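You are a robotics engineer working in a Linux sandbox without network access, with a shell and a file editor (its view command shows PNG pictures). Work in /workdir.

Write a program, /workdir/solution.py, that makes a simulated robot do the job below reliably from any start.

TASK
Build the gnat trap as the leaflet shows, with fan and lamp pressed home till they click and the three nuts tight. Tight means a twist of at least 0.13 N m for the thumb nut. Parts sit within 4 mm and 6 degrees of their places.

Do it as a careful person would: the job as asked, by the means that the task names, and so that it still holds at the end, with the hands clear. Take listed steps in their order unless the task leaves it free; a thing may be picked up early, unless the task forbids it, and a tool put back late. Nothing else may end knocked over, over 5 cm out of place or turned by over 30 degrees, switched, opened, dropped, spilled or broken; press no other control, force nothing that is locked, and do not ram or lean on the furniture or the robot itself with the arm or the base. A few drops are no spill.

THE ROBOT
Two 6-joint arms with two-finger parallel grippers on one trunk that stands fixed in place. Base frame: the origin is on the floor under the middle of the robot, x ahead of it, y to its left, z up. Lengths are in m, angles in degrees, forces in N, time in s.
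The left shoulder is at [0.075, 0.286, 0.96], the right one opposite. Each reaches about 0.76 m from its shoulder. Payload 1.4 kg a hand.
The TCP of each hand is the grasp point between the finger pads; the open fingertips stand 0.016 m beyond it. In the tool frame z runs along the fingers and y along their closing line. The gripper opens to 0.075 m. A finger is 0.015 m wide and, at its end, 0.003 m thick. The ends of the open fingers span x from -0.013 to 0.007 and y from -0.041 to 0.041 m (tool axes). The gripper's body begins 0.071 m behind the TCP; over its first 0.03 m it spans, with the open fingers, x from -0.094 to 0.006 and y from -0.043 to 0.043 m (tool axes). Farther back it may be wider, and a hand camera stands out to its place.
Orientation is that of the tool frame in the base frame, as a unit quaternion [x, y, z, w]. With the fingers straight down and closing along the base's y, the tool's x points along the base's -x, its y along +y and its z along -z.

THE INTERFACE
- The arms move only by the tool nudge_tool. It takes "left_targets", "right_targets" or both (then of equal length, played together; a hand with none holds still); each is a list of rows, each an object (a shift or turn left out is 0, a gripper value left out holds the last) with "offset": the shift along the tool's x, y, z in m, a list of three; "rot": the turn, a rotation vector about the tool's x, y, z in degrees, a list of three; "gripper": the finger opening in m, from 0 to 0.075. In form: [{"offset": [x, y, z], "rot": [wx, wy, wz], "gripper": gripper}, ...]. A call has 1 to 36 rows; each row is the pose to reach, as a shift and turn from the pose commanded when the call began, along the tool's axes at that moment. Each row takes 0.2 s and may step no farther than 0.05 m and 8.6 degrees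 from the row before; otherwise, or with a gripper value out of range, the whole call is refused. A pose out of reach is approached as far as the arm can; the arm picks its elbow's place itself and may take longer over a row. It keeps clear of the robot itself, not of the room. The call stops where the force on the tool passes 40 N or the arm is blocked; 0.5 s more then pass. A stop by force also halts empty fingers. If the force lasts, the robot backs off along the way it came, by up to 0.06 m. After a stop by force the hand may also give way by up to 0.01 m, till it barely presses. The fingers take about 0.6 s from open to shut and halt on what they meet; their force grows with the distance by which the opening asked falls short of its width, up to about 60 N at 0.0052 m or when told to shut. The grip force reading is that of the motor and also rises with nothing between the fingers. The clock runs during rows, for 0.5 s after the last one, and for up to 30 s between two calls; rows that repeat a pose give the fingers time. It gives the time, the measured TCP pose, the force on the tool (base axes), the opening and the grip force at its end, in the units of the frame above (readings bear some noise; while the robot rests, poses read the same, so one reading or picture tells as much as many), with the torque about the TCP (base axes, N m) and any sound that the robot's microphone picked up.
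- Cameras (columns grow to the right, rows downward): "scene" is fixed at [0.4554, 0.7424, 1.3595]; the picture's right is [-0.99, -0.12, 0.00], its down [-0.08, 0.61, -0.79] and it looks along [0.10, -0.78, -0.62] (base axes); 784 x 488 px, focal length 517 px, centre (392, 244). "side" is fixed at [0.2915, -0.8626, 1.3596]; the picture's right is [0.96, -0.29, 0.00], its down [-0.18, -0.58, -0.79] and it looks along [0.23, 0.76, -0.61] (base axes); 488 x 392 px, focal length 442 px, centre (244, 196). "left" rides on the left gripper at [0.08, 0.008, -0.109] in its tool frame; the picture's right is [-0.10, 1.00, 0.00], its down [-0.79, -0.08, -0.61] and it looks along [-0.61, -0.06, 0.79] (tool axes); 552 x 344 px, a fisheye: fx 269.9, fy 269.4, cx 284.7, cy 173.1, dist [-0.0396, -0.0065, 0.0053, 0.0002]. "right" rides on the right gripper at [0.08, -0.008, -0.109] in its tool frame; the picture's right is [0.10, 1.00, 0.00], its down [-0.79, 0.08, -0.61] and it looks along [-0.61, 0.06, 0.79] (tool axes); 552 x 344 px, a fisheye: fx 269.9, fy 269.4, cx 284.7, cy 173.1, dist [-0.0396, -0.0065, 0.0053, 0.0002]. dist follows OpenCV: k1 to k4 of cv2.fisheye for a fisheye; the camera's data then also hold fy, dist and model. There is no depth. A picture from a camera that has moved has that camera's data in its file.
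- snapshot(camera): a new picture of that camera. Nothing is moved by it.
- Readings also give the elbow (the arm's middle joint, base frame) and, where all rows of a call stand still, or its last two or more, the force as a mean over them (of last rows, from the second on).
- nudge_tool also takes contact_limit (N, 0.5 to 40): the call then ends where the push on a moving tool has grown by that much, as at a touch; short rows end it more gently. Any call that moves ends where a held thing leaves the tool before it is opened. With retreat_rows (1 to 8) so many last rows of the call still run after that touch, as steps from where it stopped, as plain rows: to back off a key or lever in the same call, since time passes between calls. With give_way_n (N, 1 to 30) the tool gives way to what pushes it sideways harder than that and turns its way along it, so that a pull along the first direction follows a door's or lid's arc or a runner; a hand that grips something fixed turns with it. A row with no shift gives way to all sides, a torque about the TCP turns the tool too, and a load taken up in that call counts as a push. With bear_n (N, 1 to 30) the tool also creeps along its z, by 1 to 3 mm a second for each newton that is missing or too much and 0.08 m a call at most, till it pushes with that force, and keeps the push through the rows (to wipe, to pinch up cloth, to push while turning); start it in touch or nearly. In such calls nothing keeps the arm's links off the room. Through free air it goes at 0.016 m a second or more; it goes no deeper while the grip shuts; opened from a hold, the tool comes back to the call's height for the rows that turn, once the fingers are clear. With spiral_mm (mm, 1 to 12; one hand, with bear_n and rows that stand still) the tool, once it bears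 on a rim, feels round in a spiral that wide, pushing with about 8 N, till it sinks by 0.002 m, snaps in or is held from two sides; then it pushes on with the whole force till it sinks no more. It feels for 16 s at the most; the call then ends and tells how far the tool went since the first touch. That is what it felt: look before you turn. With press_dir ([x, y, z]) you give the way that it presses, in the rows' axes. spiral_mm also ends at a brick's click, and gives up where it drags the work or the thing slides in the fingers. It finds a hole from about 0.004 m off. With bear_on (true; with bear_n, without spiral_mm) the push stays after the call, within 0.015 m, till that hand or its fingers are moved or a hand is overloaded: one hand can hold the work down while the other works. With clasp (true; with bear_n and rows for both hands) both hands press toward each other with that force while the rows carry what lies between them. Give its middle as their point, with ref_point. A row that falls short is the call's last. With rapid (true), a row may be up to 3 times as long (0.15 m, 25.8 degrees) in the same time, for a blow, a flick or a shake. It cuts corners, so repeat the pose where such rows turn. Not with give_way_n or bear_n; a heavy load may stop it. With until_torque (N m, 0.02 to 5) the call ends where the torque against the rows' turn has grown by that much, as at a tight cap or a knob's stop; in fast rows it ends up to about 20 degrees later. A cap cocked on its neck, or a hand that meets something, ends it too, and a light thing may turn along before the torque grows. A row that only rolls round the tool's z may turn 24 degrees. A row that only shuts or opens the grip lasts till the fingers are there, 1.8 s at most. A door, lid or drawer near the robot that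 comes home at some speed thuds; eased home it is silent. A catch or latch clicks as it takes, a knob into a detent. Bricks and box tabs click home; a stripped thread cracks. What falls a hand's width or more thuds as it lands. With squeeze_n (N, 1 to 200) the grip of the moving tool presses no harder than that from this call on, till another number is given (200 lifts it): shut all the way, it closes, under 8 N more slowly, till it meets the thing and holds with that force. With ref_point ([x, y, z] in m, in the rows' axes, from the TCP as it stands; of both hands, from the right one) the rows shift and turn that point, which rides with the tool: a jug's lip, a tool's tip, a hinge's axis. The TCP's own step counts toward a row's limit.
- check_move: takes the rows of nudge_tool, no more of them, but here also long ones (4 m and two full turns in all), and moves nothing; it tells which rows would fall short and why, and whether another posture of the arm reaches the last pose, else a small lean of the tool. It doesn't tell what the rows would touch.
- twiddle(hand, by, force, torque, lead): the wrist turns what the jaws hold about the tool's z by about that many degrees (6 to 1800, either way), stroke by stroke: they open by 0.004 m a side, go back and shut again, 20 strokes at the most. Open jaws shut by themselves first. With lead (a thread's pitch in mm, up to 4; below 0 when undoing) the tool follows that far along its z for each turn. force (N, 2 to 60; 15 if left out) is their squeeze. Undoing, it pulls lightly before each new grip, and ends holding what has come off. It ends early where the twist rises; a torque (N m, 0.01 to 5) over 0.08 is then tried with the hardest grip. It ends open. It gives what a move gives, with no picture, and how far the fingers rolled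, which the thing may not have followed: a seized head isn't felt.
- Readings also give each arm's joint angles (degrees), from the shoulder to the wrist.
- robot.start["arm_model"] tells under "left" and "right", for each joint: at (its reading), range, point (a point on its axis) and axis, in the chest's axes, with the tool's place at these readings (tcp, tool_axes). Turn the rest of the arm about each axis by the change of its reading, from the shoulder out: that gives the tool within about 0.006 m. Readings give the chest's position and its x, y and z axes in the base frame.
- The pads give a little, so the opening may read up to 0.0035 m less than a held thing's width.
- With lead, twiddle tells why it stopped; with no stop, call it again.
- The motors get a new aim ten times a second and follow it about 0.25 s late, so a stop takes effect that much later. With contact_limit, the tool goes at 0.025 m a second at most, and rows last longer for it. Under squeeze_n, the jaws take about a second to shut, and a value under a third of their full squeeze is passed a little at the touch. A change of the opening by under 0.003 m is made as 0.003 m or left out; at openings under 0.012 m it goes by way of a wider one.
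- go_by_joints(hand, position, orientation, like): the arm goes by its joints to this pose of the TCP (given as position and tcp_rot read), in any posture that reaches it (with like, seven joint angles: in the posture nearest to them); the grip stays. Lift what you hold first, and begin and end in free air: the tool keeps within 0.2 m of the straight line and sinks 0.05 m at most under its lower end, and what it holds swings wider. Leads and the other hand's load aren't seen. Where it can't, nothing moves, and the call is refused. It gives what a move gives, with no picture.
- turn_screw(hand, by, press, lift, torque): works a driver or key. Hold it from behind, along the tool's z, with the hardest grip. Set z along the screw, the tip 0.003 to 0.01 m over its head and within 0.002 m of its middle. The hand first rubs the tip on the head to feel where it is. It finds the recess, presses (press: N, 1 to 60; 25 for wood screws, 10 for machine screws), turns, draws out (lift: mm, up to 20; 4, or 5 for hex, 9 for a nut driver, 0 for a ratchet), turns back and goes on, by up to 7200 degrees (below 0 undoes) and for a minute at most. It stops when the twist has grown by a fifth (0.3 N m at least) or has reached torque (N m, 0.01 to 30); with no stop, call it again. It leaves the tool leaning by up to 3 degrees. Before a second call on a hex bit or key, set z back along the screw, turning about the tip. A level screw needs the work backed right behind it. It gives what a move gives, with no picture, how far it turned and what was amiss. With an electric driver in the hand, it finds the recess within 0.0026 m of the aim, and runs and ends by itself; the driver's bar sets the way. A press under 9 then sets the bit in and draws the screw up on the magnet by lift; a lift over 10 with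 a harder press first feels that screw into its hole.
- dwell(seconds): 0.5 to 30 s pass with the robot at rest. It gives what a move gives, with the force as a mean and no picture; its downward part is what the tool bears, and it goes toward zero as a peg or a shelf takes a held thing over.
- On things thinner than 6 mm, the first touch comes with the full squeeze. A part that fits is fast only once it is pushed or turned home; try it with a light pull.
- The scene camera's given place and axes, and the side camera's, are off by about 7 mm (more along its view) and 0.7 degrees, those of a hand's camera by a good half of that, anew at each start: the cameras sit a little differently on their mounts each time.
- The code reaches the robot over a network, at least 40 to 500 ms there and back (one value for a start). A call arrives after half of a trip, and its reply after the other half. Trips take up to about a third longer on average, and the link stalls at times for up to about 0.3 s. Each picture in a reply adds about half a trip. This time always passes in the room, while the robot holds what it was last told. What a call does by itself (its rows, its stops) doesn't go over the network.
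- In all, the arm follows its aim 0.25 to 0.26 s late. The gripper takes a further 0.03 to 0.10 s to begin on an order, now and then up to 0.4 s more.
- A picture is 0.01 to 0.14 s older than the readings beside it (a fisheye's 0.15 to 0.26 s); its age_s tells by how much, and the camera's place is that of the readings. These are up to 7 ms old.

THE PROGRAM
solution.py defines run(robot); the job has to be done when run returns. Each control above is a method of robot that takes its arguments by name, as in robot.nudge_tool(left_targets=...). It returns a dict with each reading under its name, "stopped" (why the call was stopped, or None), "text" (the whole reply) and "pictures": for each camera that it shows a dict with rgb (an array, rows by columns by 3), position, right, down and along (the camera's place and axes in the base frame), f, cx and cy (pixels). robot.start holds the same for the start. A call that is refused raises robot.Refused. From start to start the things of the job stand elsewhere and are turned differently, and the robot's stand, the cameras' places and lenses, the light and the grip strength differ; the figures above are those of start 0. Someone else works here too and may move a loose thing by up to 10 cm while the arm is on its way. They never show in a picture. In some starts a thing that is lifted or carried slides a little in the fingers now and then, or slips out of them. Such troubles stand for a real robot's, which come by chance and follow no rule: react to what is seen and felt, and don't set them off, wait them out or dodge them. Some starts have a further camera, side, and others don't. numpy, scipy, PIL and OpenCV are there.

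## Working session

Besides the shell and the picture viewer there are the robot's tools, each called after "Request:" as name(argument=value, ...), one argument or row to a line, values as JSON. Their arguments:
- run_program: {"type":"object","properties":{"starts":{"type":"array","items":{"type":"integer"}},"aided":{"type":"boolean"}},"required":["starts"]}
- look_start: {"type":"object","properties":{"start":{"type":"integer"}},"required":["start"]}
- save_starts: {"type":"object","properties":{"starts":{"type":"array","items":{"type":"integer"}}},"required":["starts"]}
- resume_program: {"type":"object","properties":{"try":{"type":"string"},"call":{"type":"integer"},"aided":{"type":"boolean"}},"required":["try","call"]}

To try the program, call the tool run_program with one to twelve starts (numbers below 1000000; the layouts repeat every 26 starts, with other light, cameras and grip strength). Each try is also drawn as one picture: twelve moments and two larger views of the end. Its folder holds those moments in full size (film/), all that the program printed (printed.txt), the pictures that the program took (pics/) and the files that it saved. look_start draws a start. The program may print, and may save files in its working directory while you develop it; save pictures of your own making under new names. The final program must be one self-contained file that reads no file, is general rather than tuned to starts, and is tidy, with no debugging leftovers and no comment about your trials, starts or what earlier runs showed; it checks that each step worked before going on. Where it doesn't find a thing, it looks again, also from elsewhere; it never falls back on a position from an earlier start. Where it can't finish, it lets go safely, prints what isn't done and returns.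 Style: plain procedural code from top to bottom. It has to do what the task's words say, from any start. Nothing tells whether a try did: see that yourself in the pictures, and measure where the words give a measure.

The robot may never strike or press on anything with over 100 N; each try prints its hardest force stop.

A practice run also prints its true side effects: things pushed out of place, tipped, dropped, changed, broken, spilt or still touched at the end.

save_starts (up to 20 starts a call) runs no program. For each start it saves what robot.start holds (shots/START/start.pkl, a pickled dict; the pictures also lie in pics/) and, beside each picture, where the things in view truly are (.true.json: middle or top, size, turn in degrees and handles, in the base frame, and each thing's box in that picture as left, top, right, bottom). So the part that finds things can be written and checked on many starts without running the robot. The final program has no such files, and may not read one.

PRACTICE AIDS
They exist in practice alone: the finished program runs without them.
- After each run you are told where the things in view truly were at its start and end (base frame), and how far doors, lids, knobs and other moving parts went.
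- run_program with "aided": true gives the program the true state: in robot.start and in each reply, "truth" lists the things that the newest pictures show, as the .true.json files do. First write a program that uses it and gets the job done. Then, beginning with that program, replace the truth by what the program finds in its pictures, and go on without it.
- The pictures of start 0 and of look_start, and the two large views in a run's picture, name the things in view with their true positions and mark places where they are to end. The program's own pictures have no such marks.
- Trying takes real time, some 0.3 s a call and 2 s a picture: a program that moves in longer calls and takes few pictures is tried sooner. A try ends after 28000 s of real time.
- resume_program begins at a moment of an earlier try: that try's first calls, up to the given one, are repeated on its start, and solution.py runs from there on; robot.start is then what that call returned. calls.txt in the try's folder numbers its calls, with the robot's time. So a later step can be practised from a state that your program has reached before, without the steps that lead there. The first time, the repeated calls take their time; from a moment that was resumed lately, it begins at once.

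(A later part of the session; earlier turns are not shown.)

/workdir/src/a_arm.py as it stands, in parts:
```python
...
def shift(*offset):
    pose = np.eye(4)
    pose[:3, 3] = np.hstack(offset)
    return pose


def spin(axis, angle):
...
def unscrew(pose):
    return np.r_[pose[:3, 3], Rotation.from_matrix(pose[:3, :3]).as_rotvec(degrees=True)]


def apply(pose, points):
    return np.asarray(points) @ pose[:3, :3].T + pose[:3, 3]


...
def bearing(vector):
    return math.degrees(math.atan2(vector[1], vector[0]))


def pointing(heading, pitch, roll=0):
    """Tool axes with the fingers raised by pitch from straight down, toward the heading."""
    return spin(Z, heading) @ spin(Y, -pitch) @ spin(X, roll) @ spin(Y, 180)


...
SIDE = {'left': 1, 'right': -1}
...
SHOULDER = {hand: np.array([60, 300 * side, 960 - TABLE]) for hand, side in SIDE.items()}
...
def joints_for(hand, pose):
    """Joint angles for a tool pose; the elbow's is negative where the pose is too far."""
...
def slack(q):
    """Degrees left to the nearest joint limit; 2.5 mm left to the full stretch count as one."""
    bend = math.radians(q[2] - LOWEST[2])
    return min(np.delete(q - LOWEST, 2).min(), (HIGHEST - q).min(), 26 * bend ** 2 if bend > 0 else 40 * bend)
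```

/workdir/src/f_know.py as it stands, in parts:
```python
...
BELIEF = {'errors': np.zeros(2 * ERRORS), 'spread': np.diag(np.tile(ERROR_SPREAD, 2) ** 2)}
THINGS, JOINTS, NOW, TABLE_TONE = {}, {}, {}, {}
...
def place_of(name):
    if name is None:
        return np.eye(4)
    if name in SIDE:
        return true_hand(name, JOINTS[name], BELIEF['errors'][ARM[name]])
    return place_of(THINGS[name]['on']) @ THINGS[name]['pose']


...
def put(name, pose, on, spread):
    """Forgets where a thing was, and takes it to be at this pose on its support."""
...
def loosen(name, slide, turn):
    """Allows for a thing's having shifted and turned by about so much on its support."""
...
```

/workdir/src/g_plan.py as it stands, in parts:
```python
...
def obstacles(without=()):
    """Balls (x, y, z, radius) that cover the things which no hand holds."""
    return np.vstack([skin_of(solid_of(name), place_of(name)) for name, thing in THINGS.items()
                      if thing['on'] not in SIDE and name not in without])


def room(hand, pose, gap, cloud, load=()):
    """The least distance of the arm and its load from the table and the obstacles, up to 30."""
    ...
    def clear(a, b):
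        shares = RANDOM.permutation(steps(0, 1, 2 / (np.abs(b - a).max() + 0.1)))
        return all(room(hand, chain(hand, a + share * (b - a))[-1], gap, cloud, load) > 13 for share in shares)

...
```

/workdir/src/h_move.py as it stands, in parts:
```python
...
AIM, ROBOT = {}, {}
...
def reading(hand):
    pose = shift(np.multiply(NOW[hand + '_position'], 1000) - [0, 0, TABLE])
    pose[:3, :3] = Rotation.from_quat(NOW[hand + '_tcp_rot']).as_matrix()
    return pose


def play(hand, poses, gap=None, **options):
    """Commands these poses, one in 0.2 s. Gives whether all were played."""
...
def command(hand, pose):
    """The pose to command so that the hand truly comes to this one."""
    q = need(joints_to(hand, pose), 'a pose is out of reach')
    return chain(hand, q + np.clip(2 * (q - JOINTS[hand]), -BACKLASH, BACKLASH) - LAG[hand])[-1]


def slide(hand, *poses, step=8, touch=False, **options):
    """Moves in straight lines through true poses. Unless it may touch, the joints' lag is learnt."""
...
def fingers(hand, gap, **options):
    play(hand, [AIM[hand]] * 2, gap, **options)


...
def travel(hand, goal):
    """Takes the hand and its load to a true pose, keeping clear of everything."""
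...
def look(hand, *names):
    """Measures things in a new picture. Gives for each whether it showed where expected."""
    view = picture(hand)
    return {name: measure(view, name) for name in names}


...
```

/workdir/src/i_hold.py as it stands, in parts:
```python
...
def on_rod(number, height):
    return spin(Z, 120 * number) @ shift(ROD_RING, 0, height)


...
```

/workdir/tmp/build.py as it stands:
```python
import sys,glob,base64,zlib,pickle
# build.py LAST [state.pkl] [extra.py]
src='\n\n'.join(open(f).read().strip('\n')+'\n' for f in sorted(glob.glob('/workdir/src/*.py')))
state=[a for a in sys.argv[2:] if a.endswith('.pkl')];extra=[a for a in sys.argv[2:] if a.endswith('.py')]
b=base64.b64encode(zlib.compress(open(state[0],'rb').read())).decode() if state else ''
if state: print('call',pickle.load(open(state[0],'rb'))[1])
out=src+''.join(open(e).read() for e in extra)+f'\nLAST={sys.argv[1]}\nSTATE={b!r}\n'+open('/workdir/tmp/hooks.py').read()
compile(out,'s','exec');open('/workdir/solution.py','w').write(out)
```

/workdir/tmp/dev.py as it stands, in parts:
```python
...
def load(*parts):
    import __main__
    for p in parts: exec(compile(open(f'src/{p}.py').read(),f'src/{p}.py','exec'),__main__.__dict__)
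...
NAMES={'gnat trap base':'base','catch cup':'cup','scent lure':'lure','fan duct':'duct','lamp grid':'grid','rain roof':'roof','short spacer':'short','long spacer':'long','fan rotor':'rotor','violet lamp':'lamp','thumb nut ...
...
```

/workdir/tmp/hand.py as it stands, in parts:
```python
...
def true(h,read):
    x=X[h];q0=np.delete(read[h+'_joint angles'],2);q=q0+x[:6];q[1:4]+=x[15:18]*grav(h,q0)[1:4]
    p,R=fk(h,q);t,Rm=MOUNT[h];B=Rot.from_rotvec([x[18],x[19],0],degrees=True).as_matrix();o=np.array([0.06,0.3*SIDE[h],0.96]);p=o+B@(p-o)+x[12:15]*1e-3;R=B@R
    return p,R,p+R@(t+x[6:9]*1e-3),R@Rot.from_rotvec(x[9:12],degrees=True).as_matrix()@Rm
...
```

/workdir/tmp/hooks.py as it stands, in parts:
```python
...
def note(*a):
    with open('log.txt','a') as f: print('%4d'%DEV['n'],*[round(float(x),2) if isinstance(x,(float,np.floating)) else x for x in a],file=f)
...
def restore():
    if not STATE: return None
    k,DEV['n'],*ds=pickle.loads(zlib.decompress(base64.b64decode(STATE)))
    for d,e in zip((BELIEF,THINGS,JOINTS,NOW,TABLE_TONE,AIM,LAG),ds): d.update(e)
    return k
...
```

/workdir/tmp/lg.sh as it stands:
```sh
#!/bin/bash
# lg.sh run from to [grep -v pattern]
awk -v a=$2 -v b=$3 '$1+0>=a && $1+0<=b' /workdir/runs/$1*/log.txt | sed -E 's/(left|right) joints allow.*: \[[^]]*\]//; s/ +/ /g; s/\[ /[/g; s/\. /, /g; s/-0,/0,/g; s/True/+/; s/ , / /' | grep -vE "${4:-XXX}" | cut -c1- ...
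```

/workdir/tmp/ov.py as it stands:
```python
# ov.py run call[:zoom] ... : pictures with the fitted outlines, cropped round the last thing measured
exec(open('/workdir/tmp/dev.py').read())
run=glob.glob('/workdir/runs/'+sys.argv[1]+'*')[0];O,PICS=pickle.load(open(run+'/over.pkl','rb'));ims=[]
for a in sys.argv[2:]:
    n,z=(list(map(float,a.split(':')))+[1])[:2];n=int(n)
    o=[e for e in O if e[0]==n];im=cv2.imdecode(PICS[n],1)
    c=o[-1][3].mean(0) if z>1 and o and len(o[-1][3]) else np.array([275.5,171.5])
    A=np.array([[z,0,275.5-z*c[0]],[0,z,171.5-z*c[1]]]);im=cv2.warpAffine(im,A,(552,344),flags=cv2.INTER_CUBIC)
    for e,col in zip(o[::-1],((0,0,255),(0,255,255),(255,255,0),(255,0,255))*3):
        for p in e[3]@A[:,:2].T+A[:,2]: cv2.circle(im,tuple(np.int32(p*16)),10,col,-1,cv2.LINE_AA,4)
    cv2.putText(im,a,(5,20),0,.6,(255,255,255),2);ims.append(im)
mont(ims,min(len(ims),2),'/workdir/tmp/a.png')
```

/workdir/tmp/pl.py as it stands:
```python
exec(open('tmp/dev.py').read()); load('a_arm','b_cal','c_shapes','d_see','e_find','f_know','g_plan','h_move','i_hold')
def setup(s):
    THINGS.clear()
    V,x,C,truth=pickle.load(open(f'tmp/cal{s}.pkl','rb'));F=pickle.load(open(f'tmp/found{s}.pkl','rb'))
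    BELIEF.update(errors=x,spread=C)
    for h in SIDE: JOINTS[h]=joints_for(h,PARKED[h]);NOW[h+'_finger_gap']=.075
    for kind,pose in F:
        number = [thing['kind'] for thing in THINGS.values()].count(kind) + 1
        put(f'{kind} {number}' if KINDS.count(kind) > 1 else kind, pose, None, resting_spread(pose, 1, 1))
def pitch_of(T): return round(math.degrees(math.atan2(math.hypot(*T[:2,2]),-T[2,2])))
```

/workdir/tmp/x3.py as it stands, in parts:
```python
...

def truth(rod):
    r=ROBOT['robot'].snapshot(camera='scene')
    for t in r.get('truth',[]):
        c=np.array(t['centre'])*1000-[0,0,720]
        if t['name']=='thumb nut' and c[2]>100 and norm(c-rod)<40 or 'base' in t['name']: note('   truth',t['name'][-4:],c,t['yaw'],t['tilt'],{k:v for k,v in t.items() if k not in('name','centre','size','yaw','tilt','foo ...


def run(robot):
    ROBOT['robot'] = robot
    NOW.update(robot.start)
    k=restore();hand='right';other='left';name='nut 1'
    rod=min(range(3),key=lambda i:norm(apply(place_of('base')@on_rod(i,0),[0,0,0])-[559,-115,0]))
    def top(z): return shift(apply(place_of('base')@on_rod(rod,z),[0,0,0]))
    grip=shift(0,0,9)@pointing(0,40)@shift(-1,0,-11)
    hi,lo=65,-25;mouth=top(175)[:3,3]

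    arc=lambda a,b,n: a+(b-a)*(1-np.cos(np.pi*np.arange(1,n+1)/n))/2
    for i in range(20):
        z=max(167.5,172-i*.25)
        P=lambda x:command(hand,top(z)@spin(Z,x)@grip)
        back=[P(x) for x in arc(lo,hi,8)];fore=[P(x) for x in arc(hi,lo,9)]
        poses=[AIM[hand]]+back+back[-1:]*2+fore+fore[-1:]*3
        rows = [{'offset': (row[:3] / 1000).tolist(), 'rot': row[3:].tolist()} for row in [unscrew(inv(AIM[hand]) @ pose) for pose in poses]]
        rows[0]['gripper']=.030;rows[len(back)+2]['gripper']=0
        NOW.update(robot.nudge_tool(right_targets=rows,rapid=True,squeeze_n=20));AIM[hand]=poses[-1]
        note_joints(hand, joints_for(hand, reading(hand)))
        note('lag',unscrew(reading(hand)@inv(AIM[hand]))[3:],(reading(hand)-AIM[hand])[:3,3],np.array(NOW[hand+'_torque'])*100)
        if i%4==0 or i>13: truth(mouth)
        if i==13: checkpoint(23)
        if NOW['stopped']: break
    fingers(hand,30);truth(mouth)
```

```bash
cd /workdir; tmp/lg.sh 019 0 9999 | grep -v '^ *File\|~~' | sed "s/{'rapid.*20}//"
```

```text
 674 r 23 t1384 z191.5 F [2.2 0.4 1.9] T0.01 gap19.7/17  
 674 lag [-0.3 -0.3 0.2] [0.3 -1.4 0.8] [4, 4, 1.]
 675 truth base [590, -61, 87.] -90.0 0 
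 675 truth nut [558, -117, 176.] 88.0 0 
 676 r 23 t1391 z191.1 F [-2.3 -2.5 0.5] T0.05 gap19.7/16  
 676 lag [-0.3 -0.5 -0.1] [0.9 -1.8 0.7] [0, 3, 5.]
 677 r 23 t1397 z190.7 F [0.9 -1.4 0.2] T0.05 gap19.7/17  
 677 lag [-0.4 -0.5 0.2] [0.9 -1.8 0.5] [4, 10, 5.]
 678 r 23 t1404 z190.7 F [-2.7 -3.8 0.4] T0.06 gap19.8/17  
 678 lag [-0.4 -0.3 -0.2] [0.5 -1.6 0.7] [7, -5, 6.]
 679 r 23 t1410 z189.6 F [1.1 -1.2 0, ] T0.04 gap19.8/16  
 679 lag [-0.1 0, 0.1] [0, -1.5 -0.2] [8, 10, 4.]
 680 truth base [590, -61, 87.] -90.0 0 
 680 truth nut [558, -117, 175.] 88.0 0 
 681 r 23 t1417 z190.7 F [-2.7 -2.7 -0.1] T-0.02 gap19.8/17  
 681 lag [-0.4 -0.2 -0.5] [1.2 -2, 1.1] [10, -7, -2.]
 682 r 23 t1424 z190.3 F [-2.1 -2.9 -0.4] T0.04 gap19.7/17  
 682 lag [-0.4 -0.4 -0.1] [1.3 -2.1 1, ] [10, -11, 4.]
 683 r 23 t1430 z190.1 F [3.5 0.6 1.8] T0.05 gap19.7/17  
 683 lag [-0.5 -0.4 -0.3] [1, -2.3 1, ] [1, 8, 5.]
 684 r 23 t1437 z190.2 F [-1, -3.1 0, ] T0.03 gap19.7/16  
 684 lag [-0.4 -0.6 -0.2] [0.7 -2.1 1.3] [10, -1, 3.]
 685 truth base [590, -62, 87.] -90.0 0 
 685 truth nut [558, -117, 174.] 87.0 0 
 686 r 23 t1444 z189.0 F [-1.4 -3, -0.5] T0.03 gap19.8/17  
 686 lag [-0.3 -0.4 -0.1] [0.3 -2, 0.3] [10, 0, 3.]
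 687 r 23 t1451 z189.4 F [-1.6 -2.3 -0.2] T0.02 gap19.7/17  
 687 lag [-0.3 -0.5 -0.2] [1.6 -2.7 1, ] [7, -8, 2.]
 688 r 23 t1457 z187.6 F [-1.2 -3.7 -0.1] T-0.01 gap19.8/17  
 688 lag [-0.4 -0.3 -0.2] [0.3 -1.7 -0.6] [7, -1, -1.]
 689 r 23 t1463 z188.4 F [-1.1 -4, -0.5] T0.02 gap19.7/17  
 689 lag [-0.5 -0.4 0, ] [0.7 -2.1 0.4] [9, -4, 2.]
 690 truth base [590, -62, 87.] -90.0 0 
 690 truth nut [558, -117, 173.] 87.0 0 
 691 r 23 t1470 z188.4 F [-2.6 -2.8 0.7] T0.00 gap19.7/17  
 691 lag [-0.5 -0.4 0.1] [1, -2.4 0.7] [8, -4, 0.]
 691 == step 23 real 668 cpu 1
 692 r 23 t1477 z187.9 F [-1.9 -2.3 -0.6] T0.10 gap19.8/17  
 692 lag [-0.5 0.3 0.4] [0.3 -2.7 0.4] [0, 7, 10.]
 693 truth base [589, -62, 87.] -90.0 0 
 693 truth nut [557, -117, 173.] -90.0 0 
 694 r 23 t1484 z188.1 F [-2.1 -2.7 -0.6] T0.03 gap19.8/15  
 694 lag [-0.5 0.2 -0.1] [-0.2 -2.3 0.8] [7, -5, 3.]
 695 truth base [589, -62, 87.] -90.0 0 
 695 truth nut [557, -117, 173.] -95.0 0 
 696 r 23 t1491 z188.6 F [-2.9 -3.1 0, ] T-0.02 gap19.9/16  
 696 lag [-0.4 -0.2 -0.1] [-0.3 -2.4 1.6] [5, 3, -2.]
 697 truth base [589, -62, 87.] -90.0 0 
 697 truth nut [557, -117, 173.] -96.0 0 
 698 r 23 t1498 z195.1 F [-0.8 -0.5 0.6] T-0.05 gap0.0/46  stopped in row 21 (right hand): the held thing left the tool; the commanded pose is now the measured one
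 698 lag [-1.2 -2.9 -1.1] [9.1 -6.4 8.3] [1, 0, -5.]
 699 truth base [588, -63, 87.] -92.0 0 
 699 truth nut [554, -117, 173.] -98.0 0 
 700 r 2 t1501 z194.6 F [-2.6 -1.1 0.2] T0.01 gap30.0/0 
 701 truth base [588, -63, 87.] -92.0 0 
 701 truth nut [554, -117, 173.] -98.0 0 
```

```bash
cd /workdir; python3 - <<'E'
s=open('tmp/x3.py').read()
s=s[:s.index("    arc=lambda")]+'''
    arc=lambda a,b,s: np.linspace(a,b,math.ceil(abs(a-b)/s)+1)
    P=lambda x:command(hand,top(167)@spin(Z,x)@grip)
    THINGS[name]['pose'][2,3]=167.3
    for i in range(2):
        fingers(hand,30)
        play(hand,[P(x) for x in arc(lo,hi,7.5)])
        loosen('base',1,.5);loosen(name,.1,.1)
        look(other,'base','roof',name);look(hand,'base','roof',name)
        slide(hand,top(167)@spin(Z,hi)@grip)
        fingers(hand,0,squeeze_n=200)
        a=hi
        for b in ((40,10,0,-10,-15,-20,-25),(60,55,50,45,40,30,20,10))[i]:
            play(hand,[P(x) for x in arc(a,b,4)]+[P(b)]*2);a=b
            note('a',b,'lag',unscrew(reading(hand)@inv(AIM[hand]))[3:],(reading(hand)-AIM[hand])[:3,3],np.array(NOW[hand+'_torque'])*100)
            truth(mouth)
        lo=a
    fingers(hand,30);truth(mouth)
'''
open('tmp/x3.py','w').write(s)
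E
python3 tmp/build.py 13 runs/019_start0/state23.pkl tmp/x3.py
```

```text
call 691
```

Request:
resume_program(
  try="019_start0",
  call=691,
  aided=true,
)

```text
start 0: the program ran to its end; ended at 1531 s after 44 calls; force stops 0; side effects: none; picture: runs/020_start0/film.png
truly, at the start (base frame, m): gnat trap base middle [0.59, -0.06, 0.807], turned -90.0 degrees; catch cup middle [0.46, 0.103, 0.74], turned 2.0 degrees; scent lure middle [0.392, 0.234, 0.732], turned -13.0 degrees; fan duct middle [0.708, 0.113, 0.737], turned 91.0 degrees; lamp grid middle [0.548, 0.333, 0.732], turned -15.0 degrees; rain roof middle [0.649, -0.264, 0.736], turned -104.0 degrees; short spacer middle [0.495, -0.413, 0.742], turned 0.0 degrees; long spacer middle [0.475, -0.193, 0.774], turned -85.0 degrees; short spacer middle [0.579, -0.531, 0.742], turned -17.0 degrees; long spacer middle [0.48, -0.243, 0.774], turned -85.0 degrees; short spacer middle [0.483, -0.49, 0.742], turned 88.0 degrees; long spacer middle [0.484, -0.293, 0.774], turned -85.0 degrees; fan rotor middle [0.546, 0.203, 0.73], turned 84.0 degrees; violet lamp middle [0.388, -0.017, 0.731], turned -166.0 degrees; thumb nut middle [0.426, -0.111, 0.726], turned -22.0 degrees; thumb nut middle [0.66, -0.452, 0.726], turned 13.0 degrees
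truly, at the end (base frame, m): gnat trap base middle [0.584, -0.06, 0.807], turned -95.0 degrees; catch cup middle [0.585, -0.061, 0.764], turned -34.0 degrees; scent lure middle [0.584, -0.061, 0.76], turned -67.0 degrees; fan duct middle [0.578, -0.046, 0.805], turned 25.0 degrees; lamp grid middle [0.586, -0.061, 0.828], turned -34.0 degrees; rain roof middle [0.585, -0.06, 0.898], turned -94.0 degrees; short spacer middle [0.557, -0.002, 0.766], turned 43.0 degrees; long spacer middle [0.649, -0.066, 0.838], turned -92.0 degrees; short spacer middle [0.549, -0.112, 0.766], turned 20.0 degrees; long spacer middle [0.558, -0.002, 0.838], turned -66.0 degrees; short spacer middle [0.649, -0.066, 0.766], turned 119.0 degrees; long spacer middle [0.549, -0.113, 0.838], turned -66.0 degrees; fan rotor middle [0.585, -0.06, 0.81], turned 88.0 degrees; thumb nut middle [0.426, -0.111, 0.726], turned -22.0 degrees; thumb nut middle [0.66, -0.452, 0.726], turned 13.0 degrees; thumb nut middle [0.548, -0.113, 0.893], turned -145.0 degrees
```

```bash
cd /workdir; tmp/lg.sh 020 0 9999 | grep -v '^ *File\|~~' | awk '/truth base/{printf "%s",$0;next}1' | sed -E 's/[0-9]+ truth//g'
```

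```text
 692 r 2 t1472 z189.2 F [-3, -1.5 0.1] T0.04 gap29.7/0 
 693 r 13 t1475 z188.0 F [-3.9 0.4 0.3] T-0.02 gap29.7/0 
 694 see l base + 0.69 109 [-0.3 0.5 0, 0, 0, -0.3] chi 1
 694 see l roof + 0.61 135 [0.2 0, 0, 0, 0, 0.1] chi 0
 694 see l nut 1 False 0.20 15 [0, 0.2 0, 0, 0, 0, ] chi 0
 695 see r base + 0.53 88 [-0.1 0.2 0.2 0, 0, 0.1] chi 0
 695 see r roof + 0.59 177 [0, -0.4 -1.5 -0.1 -0.2 0.3] chi 34
 695 see r nut 1 + 0.91 53 [-0.1 -0.3 0.4 0.2 -0.2 0, ] chi 6
 696 r 2 t1478 z187.0 F [0.2 0.3 0.4] T0.00 gap29.7/0 
 697 r 2 t1480 z187.0 F [2.9 0.3 2.8] T0.02 gap19.2/60 {'squeeze_n': 200} 
 698 r 10 t1482 z186.9 F [-0.6 -1, 1.5] T0.01 gap19.2/60 
 698 a 40 lag [0.2 -0.1 -0.2] [0.3 -1.7 1.1] [15, -11, 1.]
  base [590, -62, 87.] -90.0 0   nut [558, -118, 173.] -28.0 0 
 700 r 11 t1486 z186.9 F [-2.1 -3.1 0.4] T0.06 gap19.2/60 
 700 a 10 lag [-0.1 0.1 -0.1] [0.5 -2.3 0.3] [21, -8, 6.]
  base [589, -62, 87.] -90.0 0   nut [557, -117, 173.] -58.0 0 
 702 r 6 t1489 z186.5 F [-1.9 -2.6 -0.4] T0.07 gap19.2/60 
 702 a 0 lag [-0.3 0.2 0.1] [-1, -2.1 -0.1] [4, 4, 7.]
  base [588, -62, 87.] -91.0 0   nut [556, -117, 173.] -67.0 0 
 704 r 6 t1492 z186.2 F [-1.3 -3.2 -0.3] T0.12 gap19.2/60 
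 704 a -10 lag [-0.3 0.1 0, ] [-0.7 -2.4 -0.2] [15, 5, 12.]
  base [588, -62, 87.] -91.0 0   nut [556, -117, 173.] -78.0 0 
 706 r 5 t1494 z186.1 F [-2, -3.5 -0.2] T0.12 gap19.2/60 
 706 a -15 lag [-0.5 0.1 0, ] [-1.1 -2.3 -0.1] [29, 6, 12.]
  base [588, -62, 87.] -91.0 0   nut [555, -117, 173.] -83.0 0 
 708 r 5 t1496 z186.3 F [-0.3 -2.2 1.1] T0.17 gap19.2/60 
 708 a -20 lag [-0.4 0.8 0, ] [-2.3 -2.1 0.2] [43, -22, 17.]
  base [588, -61, 88.] -92.0 0   nut [554, -116, 173.] -87.0 0 
 710 r 5 t1499 z186.0 F [-2.4 -1.9 -0.2] T0.11 gap19.2/60 
 710 a -25 lag [-0.3 0.6 0.9] [-2.6 -2.5 0.1] [4, 9, 11.]
  base [588, -61, 87.] -92.0 0   nut [554, -116, 173.] -91.0 0 
 712 r 2 t1501 z186.6 F [-2.1 -2.2 -0.5] T-0.01 gap30.2/0 
 713 r 13 t1504 z188.3 F [-4.8 -0.2 -1, ] T-0.07 gap30.2/0 
 714 see l base + 0.59 109 [-0.4 0.7 0, 0, 0, -0.8] chi 3
 714 see l roof + 0.65 136 [0.1 0.2 0, 0, 0, -0.1] chi 1
 714 see l nut 1 None 0.62 13 [0, -0.1 0, 0, 0, 0, ] chi 0
 715 see r base + 0.67 87 [-1.3 0.1 -0.4 0, 0.1 0, ] chi 1
 715 see r roof + 0.61 175 [-0.1 -0.1 -0.7 0, -0.1 0.1] chi 10
 715 see r nut 1 + 0.89 44 [0, -1.1 0.1 0.1 0.1 0, ] chi 9
 716 r 2 t1507 z185.8 F [2.7 0.4 2, ] T0.02 gap30.2/0 
 717 r 2 t1508 z185.8 F [-0.2 -0.4 0.3] T0.09 gap19.2/60 {'squeeze_n': 200} 
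 718 r 5 t1510 z185.8 F [3.7 -1.3 0.9] T0.16 gap19.2/60 
 718 a 60 lag [0.1 0.3 0.3] [-1, -1.8 -0.1] [17, 23, 16.]
  base [587, -62, 87.] -91.0 0   nut [554, -116, 173.] -96.0 0 
 720 r 5 t1513 z185.8 F [3, -1.3 2, ] T0.14 gap19.2/60 
 720 a 55 lag [0.2 0.1 0.4] [-1.5 -1.8 -0.5] [15, 31, 14.]
  base [587, -62, 87.] -92.0 0   nut [554, -116, 173.] -101.0 0 
 722 r 5 t1515 z186.0 F [2.6 -1.1 1.4] T0.11 gap19.2/60 
 722 a 50 lag [0.1 0.3 0.3] [-1.5 -1.7 -0.5] [17, 11, 11.]
  base [587, -62, 87.] -92.0 0   nut [553, -116, 173.] -107.0 0 
 724 r 5 t1518 z186.0 F [2.7 -1.4 1.2] T0.15 gap19.2/60 
 724 a 45 lag [0, 0.3 0.2] [-1.3 -1.9 -0.7] [17, 13, 15.]
  base [587, -62, 87.] -92.0 0   nut [553, -116, 173.] -111.0 0 
 726 r 5 t1520 z186.1 F [2.2 -1.6 0, ] T0.13 gap19.2/60 
 726 a 40 lag [0.1 0.2 0.7] [-1.4 -1.8 -0.7] [24, 7, 13.]
  base [587, -62, 87.] -92.0 0   nut [553, -116, 173.] -116.0 0 
 728 r 6 t1523 z185.7 F [1.9 -1.5 2, ] T0.20 gap19.2/60 
 728 a 30 lag [-0.1 0.3 0.4] [-1.8 -1.7 -1.1] [36, -1, 20.]
  base [587, -62, 87.] -92.0 0   nut [552, -116, 173.] -126.0 0 
 730 r 6 t1526 z185.6 F [-1.2 -1.8 -0.2] T0.21 gap19.2/60 
 730 a 20 lag [-0.3 0.8 0.8] [-3.6 -1.1 -1.2] [24, -3, 21.]
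  base [585, -61, 87.] -94.0 0   nut [550, -114, 173.] -136.0 0 
 732 r 6 t1528 z185.4 F [-5.2 -2.6 -1.6] T0.26 gap19.2/60 
 732 a 10 lag [-0.2 1.4 1, ] [-4.8 -0.2 -1.3] [25, -14, 26.]
  base [585, -60, 87.] -95.0 0   nut [548, -113, 173.] -145.0 0 
 734 r 2 t1530 z187.4 F [0, -0.3 1.4] T0.06 gap30.2/0 
  base [584, -60, 87.] -95.0 0   nut [548, -113, 173.] -145.0 0 
```

```bash
cd /workdir; cat > tmp/truth.py <<'E'
import json
def true_things(s):
    out=[]
    for f in glob.glob(f'shots/{s}/**/*.true.json',recursive=True):
        for t in json.load(open(f))['things']:
            if not any(o['name']==t['name'] and norm(np.subtract(o['centre'],t['centre']))<.003 for o in out): out.append(t)
    return out
E
cat > tmp/q.py <<'E'
exec(open('tmp/pl.py').read());exec(open('tmp/truth.py').read())
for s in range(26):
    T=true_things(s);b=[t for t in T if 'base' in t['name']][0]
    THINGS.clear();BELIEF.update(errors=np.zeros(62),spread=np.eye(62))
    B=shift(b['centre'][0]*1000,b['centre'][1]*1000,0)@spin(Z,b['yaw']+90)
    put('base',B,None,0);put('roof',shift(0,0,162),'base',0);cloud=obstacles();row=[]
    for r in range(3):
        best=(0,)
        for hand in SIDE:
            p=apply(B@on_rod(r,0),[0,0,0]);a0=bearing(p-SHOULDER[hand])
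            for pitch in range(25,81,5):
                grip=shift(0,0,9)@pointing(0,pitch)@shift(-1,0,-11)
                n=sum(all(slack(joints_for(hand,P:=shift(p+[0,0,z])@spin(Z,a0+a)@grip))>5 and room(hand,P,30,cloud)>0.5 for z in (167,178)) for a in range(-70,71,10))
                if n>best[0]: best=n,hand[0],pitch,round(norm((p-SHOULDER[hand])[:2]))
        row.append(best)
    print(s,B[:2,3],b['yaw'],row)
E
python3 tmp/q.py
```

```text
0 [590. -60.] -90.0 [(7, 'r', 50, 641), (13, 'l', 60, 584), (15, 'r', 50, 531)]
1 [553.  17.] -90.0 [(7, 'l', 50, 625), (15, 'l', 35, 514), (15, 'r', 50, 530)]
2 [ 572. -115.] 179.0 [(15, 'r', 45, 525), (9, 'r', 50, 608), (15, 'r', 30, 506)]
3 [ 580. -214.] -95.0 [(11, 'r', 50, 589), (15, 'r', 35, 514), (15, 'r', 25, 484)]
4 [540. -10.] -90.0 [(9, 'r', 50, 616), (15, 'l', 35, 515), (15, 'r', 30, 506)]
5 [567.  50.] -88.0 [(9, 'l', 50, 622), (15, 'l', 35, 512), (15, 'r', 75, 560)]
6 [ 522. -168.] -169.0 [(15, 'r', 25, 479), (13, 'r', 40, 539), (15, 'r', 25, 430)]
7 [492. -59.] -90.0 [(13, 'r', 45, 551), (15, 'l', 25, 502), (15, 'r', 25, 441)]
8 [ 500. -157.] -88.0 [(15, 'r', 45, 524), (15, 'r', 25, 451), (15, 'r', 25, 419)]
9 [531. -89.] -97.0 [(11, 'r', 45, 572), (15, 'l', 70, 555), (15, 'r', 25, 461)]
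10 [588.   8.] 178.0 [(13, 'r', 55, 580), (7, 'l', 50, 641), (15, 'l', 55, 539)]
11 [579. -60.] -83.0 [(7, 'r', 50, 633), (13, 'l', 55, 571), (15, 'r', 45, 526)]
12 [490. -60.] -90.0 [(13, 'r', 45, 549), (15, 'l', 25, 501), (15, 'r', 25, 439)]
13 [ 496. -105.] -87.0 [(13, 'r', 40, 538), (15, 'l', 50, 533), (15, 'r', 25, 430)]
14 [637. -47.] 105.0 [(15, 'r', 80, 567), (7, 'r', 55, 656), (11, 'l', 70, 659)]
15 [ 484. -114.] -88.0 [(15, 'r', 45, 523), (15, 'l', 50, 531), (15, 'r', 25, 415)]
16 [570. -61.] -91.0 [(9, 'r', 50, 621), (15, 'l', 80, 568), (15, 'r', 35, 511)]
17 [535.  -8.] -89.0 [(9, 'l', 50, 620), (15, 'l', 35, 509), (15, 'r', 30, 503)]
18 [578.  95.] -92.0 [(9, 'l', 50, 618), (15, 'l', 35, 510), (13, 'l', 45, 549)]
19 [490. -60.] -90.0 [(13, 'r', 45, 549), (15, 'l', 25, 501), (15, 'r', 25, 439)]
20 [ 543. -168.] -90.0 [(13, 'r', 50, 563), (15, 'r', 25, 488), (15, 'r', 25, 457)]
21 [497. -57.] -93.0 [(13, 'r', 45, 555), (15, 'l', 30, 506), (15, 'r', 25, 444)]
22 [ 502. -102.] -94.0 [(13, 'r', 40, 542), (15, 'l', 55, 539), (15, 'r', 25, 431)]
23 [567. -52.] -90.0 [(9, 'r', 50, 623), (15, 'l', 75, 560), (15, 'r', 35, 513)]
24 [ 502. -101.] -89.0 [(13, 'r', 40, 544), (15, 'l', 55, 536), (15, 'r', 25, 435)]
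25 [557. -21.] 96.0 [(15, 'l', 60, 543), (11, 'r', 45, 581), (11, 'l', 50, 585)]
```

```bash
cd /workdir; cat > tmp/q.py <<'E'
exec(open('tmp/pl.py').read());exec(open('tmp/truth.py').read())
for s in range(26):
    T=true_things(s);row=[]
    for t in T:
        c=np.array(t['centre'])*1000-[0,0,720];k=NAMES.get(t['name'],t['name'][-6:]);r=min(norm((c-SHOULDER[h])[:2]) for h in SIDE)
        if k!='base' and (r>665 or k=='lamp' or t['tilt']>3 or (t['foot_top_z'][0]>.723 and k!='long')): row.append('%s(%d,%d) r%d%s'%(k,c[0],c[1],r,' tilt%d z%d'%(t['tilt'],c[2]) if k!='lamp' and (t['tilt']>3 or t['foot_top_z'][0]>.723) else ''))
    print(s,len(T),*row)
E
python3 tmp/q.py
```

```text
0 16 duct(708,113) r674 lamp(388,-17) r433
1 16 grid(747,445) r702 lamp(377,2) r435
2 16 lamp(289,-144) r277
3 16 lamp(311,54) r351
4 16 lamp(331,13) r394
5 16 lamp(348,156) r321
6 16 lamp(271,145) r261
7 16 lamp(298,-38) r353
8 16 lamp(305,75) r332
9 16 short(368,-306) r308 tilt0 z32 short(373,-226) r321 tilt0 z32 lamp(391,-158) r360
10 16 lamp(300,-105) r309
11 16 grid(788,389) r733 lamp(441,47) r457 nut(734,-75) r710
12 16 short(352,-201) r308 tilt0 z32 lamp(354,-123) r343
13 16 lamp(523,-304) r463
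14 16 grid(742,275) r682 short(737,-335) r677 lamp(459,-68) r461
15 16 lamp(441,206) r392
16 16 grid(760,332) r700 lamp(400,31) r433
17 16 short(432,-366) r377 tilt90 z7 lamp(374,-118) r362
18 16 short(671,-30) r667 lamp(766,126) r727
19 16 short(280,-193) r244 tilt90 z7 lamp(312,-107) r317
20 16 lamp(417,-232) r363
21 16 lamp(330,-96) r338
22 16 lamp(298,-3) r380
23 16 lamp(321,-16) r385
24 16 lamp(326,4) r397
25 16 grid(765,213) r710 lamp(336,107) r336
```

```bash
cd /workdir; python3 - <<'E'
s=open('tmp/x3.py').read()
s=s[:s.index("def truth")]+'''
def run(robot):
    ROBOT['robot'] = robot
    NOW.update(robot.start)
    k=restore();hand='left'
    fingers(hand,0)
    for pitch,h0 in ((50,6),(60,30),(70,60)):
        T=lambda h: shift(660,260,h)@pointing(-4,pitch)@shift(-1,0,-10)
        if pitch==50: travel(hand,T(70));h0=14
        slide(hand,shift(0,0,30)@place_of(hand),T(h0+30),T(h0+2))
        for h in range(h0,h0-22,-3):
            slide(hand,T(h),touch=True)
            P=place_of(hand);note(pitch,h,'grip z',apply(P,[1,0,10])[2],'tip',apply(P,[6.5,0,16])[2],'cam corner',apply(P,[104,0,-104])[2],'pitch',math.degrees(math.acos(-P[2,2])),np.array(NOW[hand+'_torque'])[1],NOW[hand+'_wrist_force'][2])
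            if NOW[hand+'_wrist_force'][2]>7: break
        slide(hand,T(h0+10),touch=True)
'''
open('tmp/x4.py','w').write(s)
E
python3 tmp/build.py 13 runs/014_start0/state13.pkl tmp/x4.py
```

```text
call 588
```

Request:
resume_program(
  try="014_start0",
  call=588,
)

```text
start 0: the program ran to its end; ended at 1270 s after 25 calls; force stops 0; side effects: none; picture: runs/021_start0/film.png
truly, at the start (base frame, m): gnat trap base middle [0.59, -0.06, 0.807], turned -90.0 degrees; catch cup middle [0.46, 0.103, 0.74], turned 2.0 degrees; scent lure middle [0.392, 0.234, 0.732], turned -13.0 degrees; fan duct middle [0.708, 0.113, 0.737], turned 91.0 degrees; lamp grid middle [0.548, 0.333, 0.732], turned -15.0 degrees; rain roof middle [0.649, -0.264, 0.736], turned -104.0 degrees; short spacer middle [0.495, -0.413, 0.742], turned 0.0 degrees; long spacer middle [0.475, -0.193, 0.774], turned -85.0 degrees; short spacer middle [0.579, -0.531, 0.742], turned -17.0 degrees; long spacer middle [0.48, -0.243, 0.774], turned -85.0 degrees; short spacer middle [0.483, -0.49, 0.742], turned 88.0 degrees; long spacer middle [0.484, -0.293, 0.774], turned -85.0 degrees; fan rotor middle [0.546, 0.203, 0.73], turned 84.0 degrees; violet lamp middle [0.388, -0.017, 0.731], turned -166.0 degrees; thumb nut middle [0.426, -0.111, 0.726], turned -22.0 degrees; thumb nut middle [0.66, -0.452, 0.726], turned 13.0 degrees
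truly, at the end (base frame, m): gnat trap base middle [0.59, -0.06, 0.807], turned -90.0 degrees; catch cup middle [0.59, -0.061, 0.764], turned -29.0 degrees; fan duct middle [0.583, -0.047, 0.805], turned 30.0 degrees; lamp grid middle [0.592, -0.061, 0.828], turned -29.0 degrees; rain roof middle [0.59, -0.06, 0.898], turned -90.0 degrees; short spacer middle [0.558, -0.005, 0.766], turned 48.0 degrees; long spacer middle [0.655, -0.06, 0.838], turned -87.0 degrees; short spacer middle [0.559, -0.115, 0.766], turned 24.0 degrees; long spacer middle [0.559, -0.005, 0.838], turned -62.0 degrees; short spacer middle [0.654, -0.061, 0.766], turned 124.0 degrees; long spacer middle [0.559, -0.116, 0.838], turned -61.0 degrees; fan rotor middle [0.59, -0.06, 0.81], turned 92.0 degrees; thumb nut middle [0.426, -0.111, 0.726], turned -22.0 degrees; thumb nut middle [0.66, -0.452, 0.726], turned 13.0 degrees; thumb nut middle [0.424, -0.389, 0.726], turned -161.0 degrees; lamp holder middle [0.445, -0.03, 0.729], turned -90.0 degrees
```

```bash
cd /workdir; tmp/lg.sh 021 0 9999 ' l [0-9]+ t'
```

```text
 592 50 14 grip z 14.23 tip 6.16 cam corner 9.01 pitch 49.85 0.02 0.6
 593 50 11 grip z 11.93 tip 3.86 cam corner 6.43 pitch 49.95 0.04 1.4
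 594 50 8 grip z 8.24 tip 0.17 cam corner 2.74 pitch 49.95 0.01 0.3
 595 50 5 grip z 6.33 tip -1.74 cam corner 0.41 pitch 50.11 0.07 3.9
 596 50 2 grip z 6.0 tip -2.06 cam corner -0.18 pitch 50.21 0.1 7.7
 599 60 30 grip z 30.15 tip 22.38 cam corner -1.64 pitch 59.84 -0.02 1.2
 600 60 27 grip z 26.96 tip 19.19 cam corner -4.82 pitch 59.84 0.03 1.1
 601 60 24 grip z 24.36 tip 16.59 cam corner -7.43 pitch 59.84 0.0 1.1
 602 60 21 grip z 21.47 tip 13.7 cam corner -10.33 pitch 59.85 0.03 0.3
 603 60 18 grip z 19.19 tip 11.42 cam corner -12.62 pitch 59.85 0.78 5.2
 604 60 15 grip z 17.9 tip 10.12 cam corner -13.5 pitch 59.69 2.2 13.6
 607 70 60 grip z 60.35 tip 53.13 cam corner 2.19 pitch 70.14 0.08 -0.1
 608 70 57 grip z 57.56 tip 50.36 cam corner -1.01 pitch 70.31 0.04 0.9
 609 70 54 grip z 54.17 tip 46.95 cam corner -3.6 pitch 69.99 0.01 0.6
 610 70 51 grip z 50.28 tip 43.06 cam corner -7.5 pitch 69.99 0.0 0.5
 611 70 48 grip z 48.49 tip 41.27 cam corner -9.29 pitch 69.99 1.2 6.3
 612 70 45 grip z 47.09 tip 39.87 cam corner -10.69 pitch 70.0 2.74 16.5
```

```bash
cd /workdir; python3 tmp/ov.py 020 694:2 695 714:4 715
```

```text
(no output)
```

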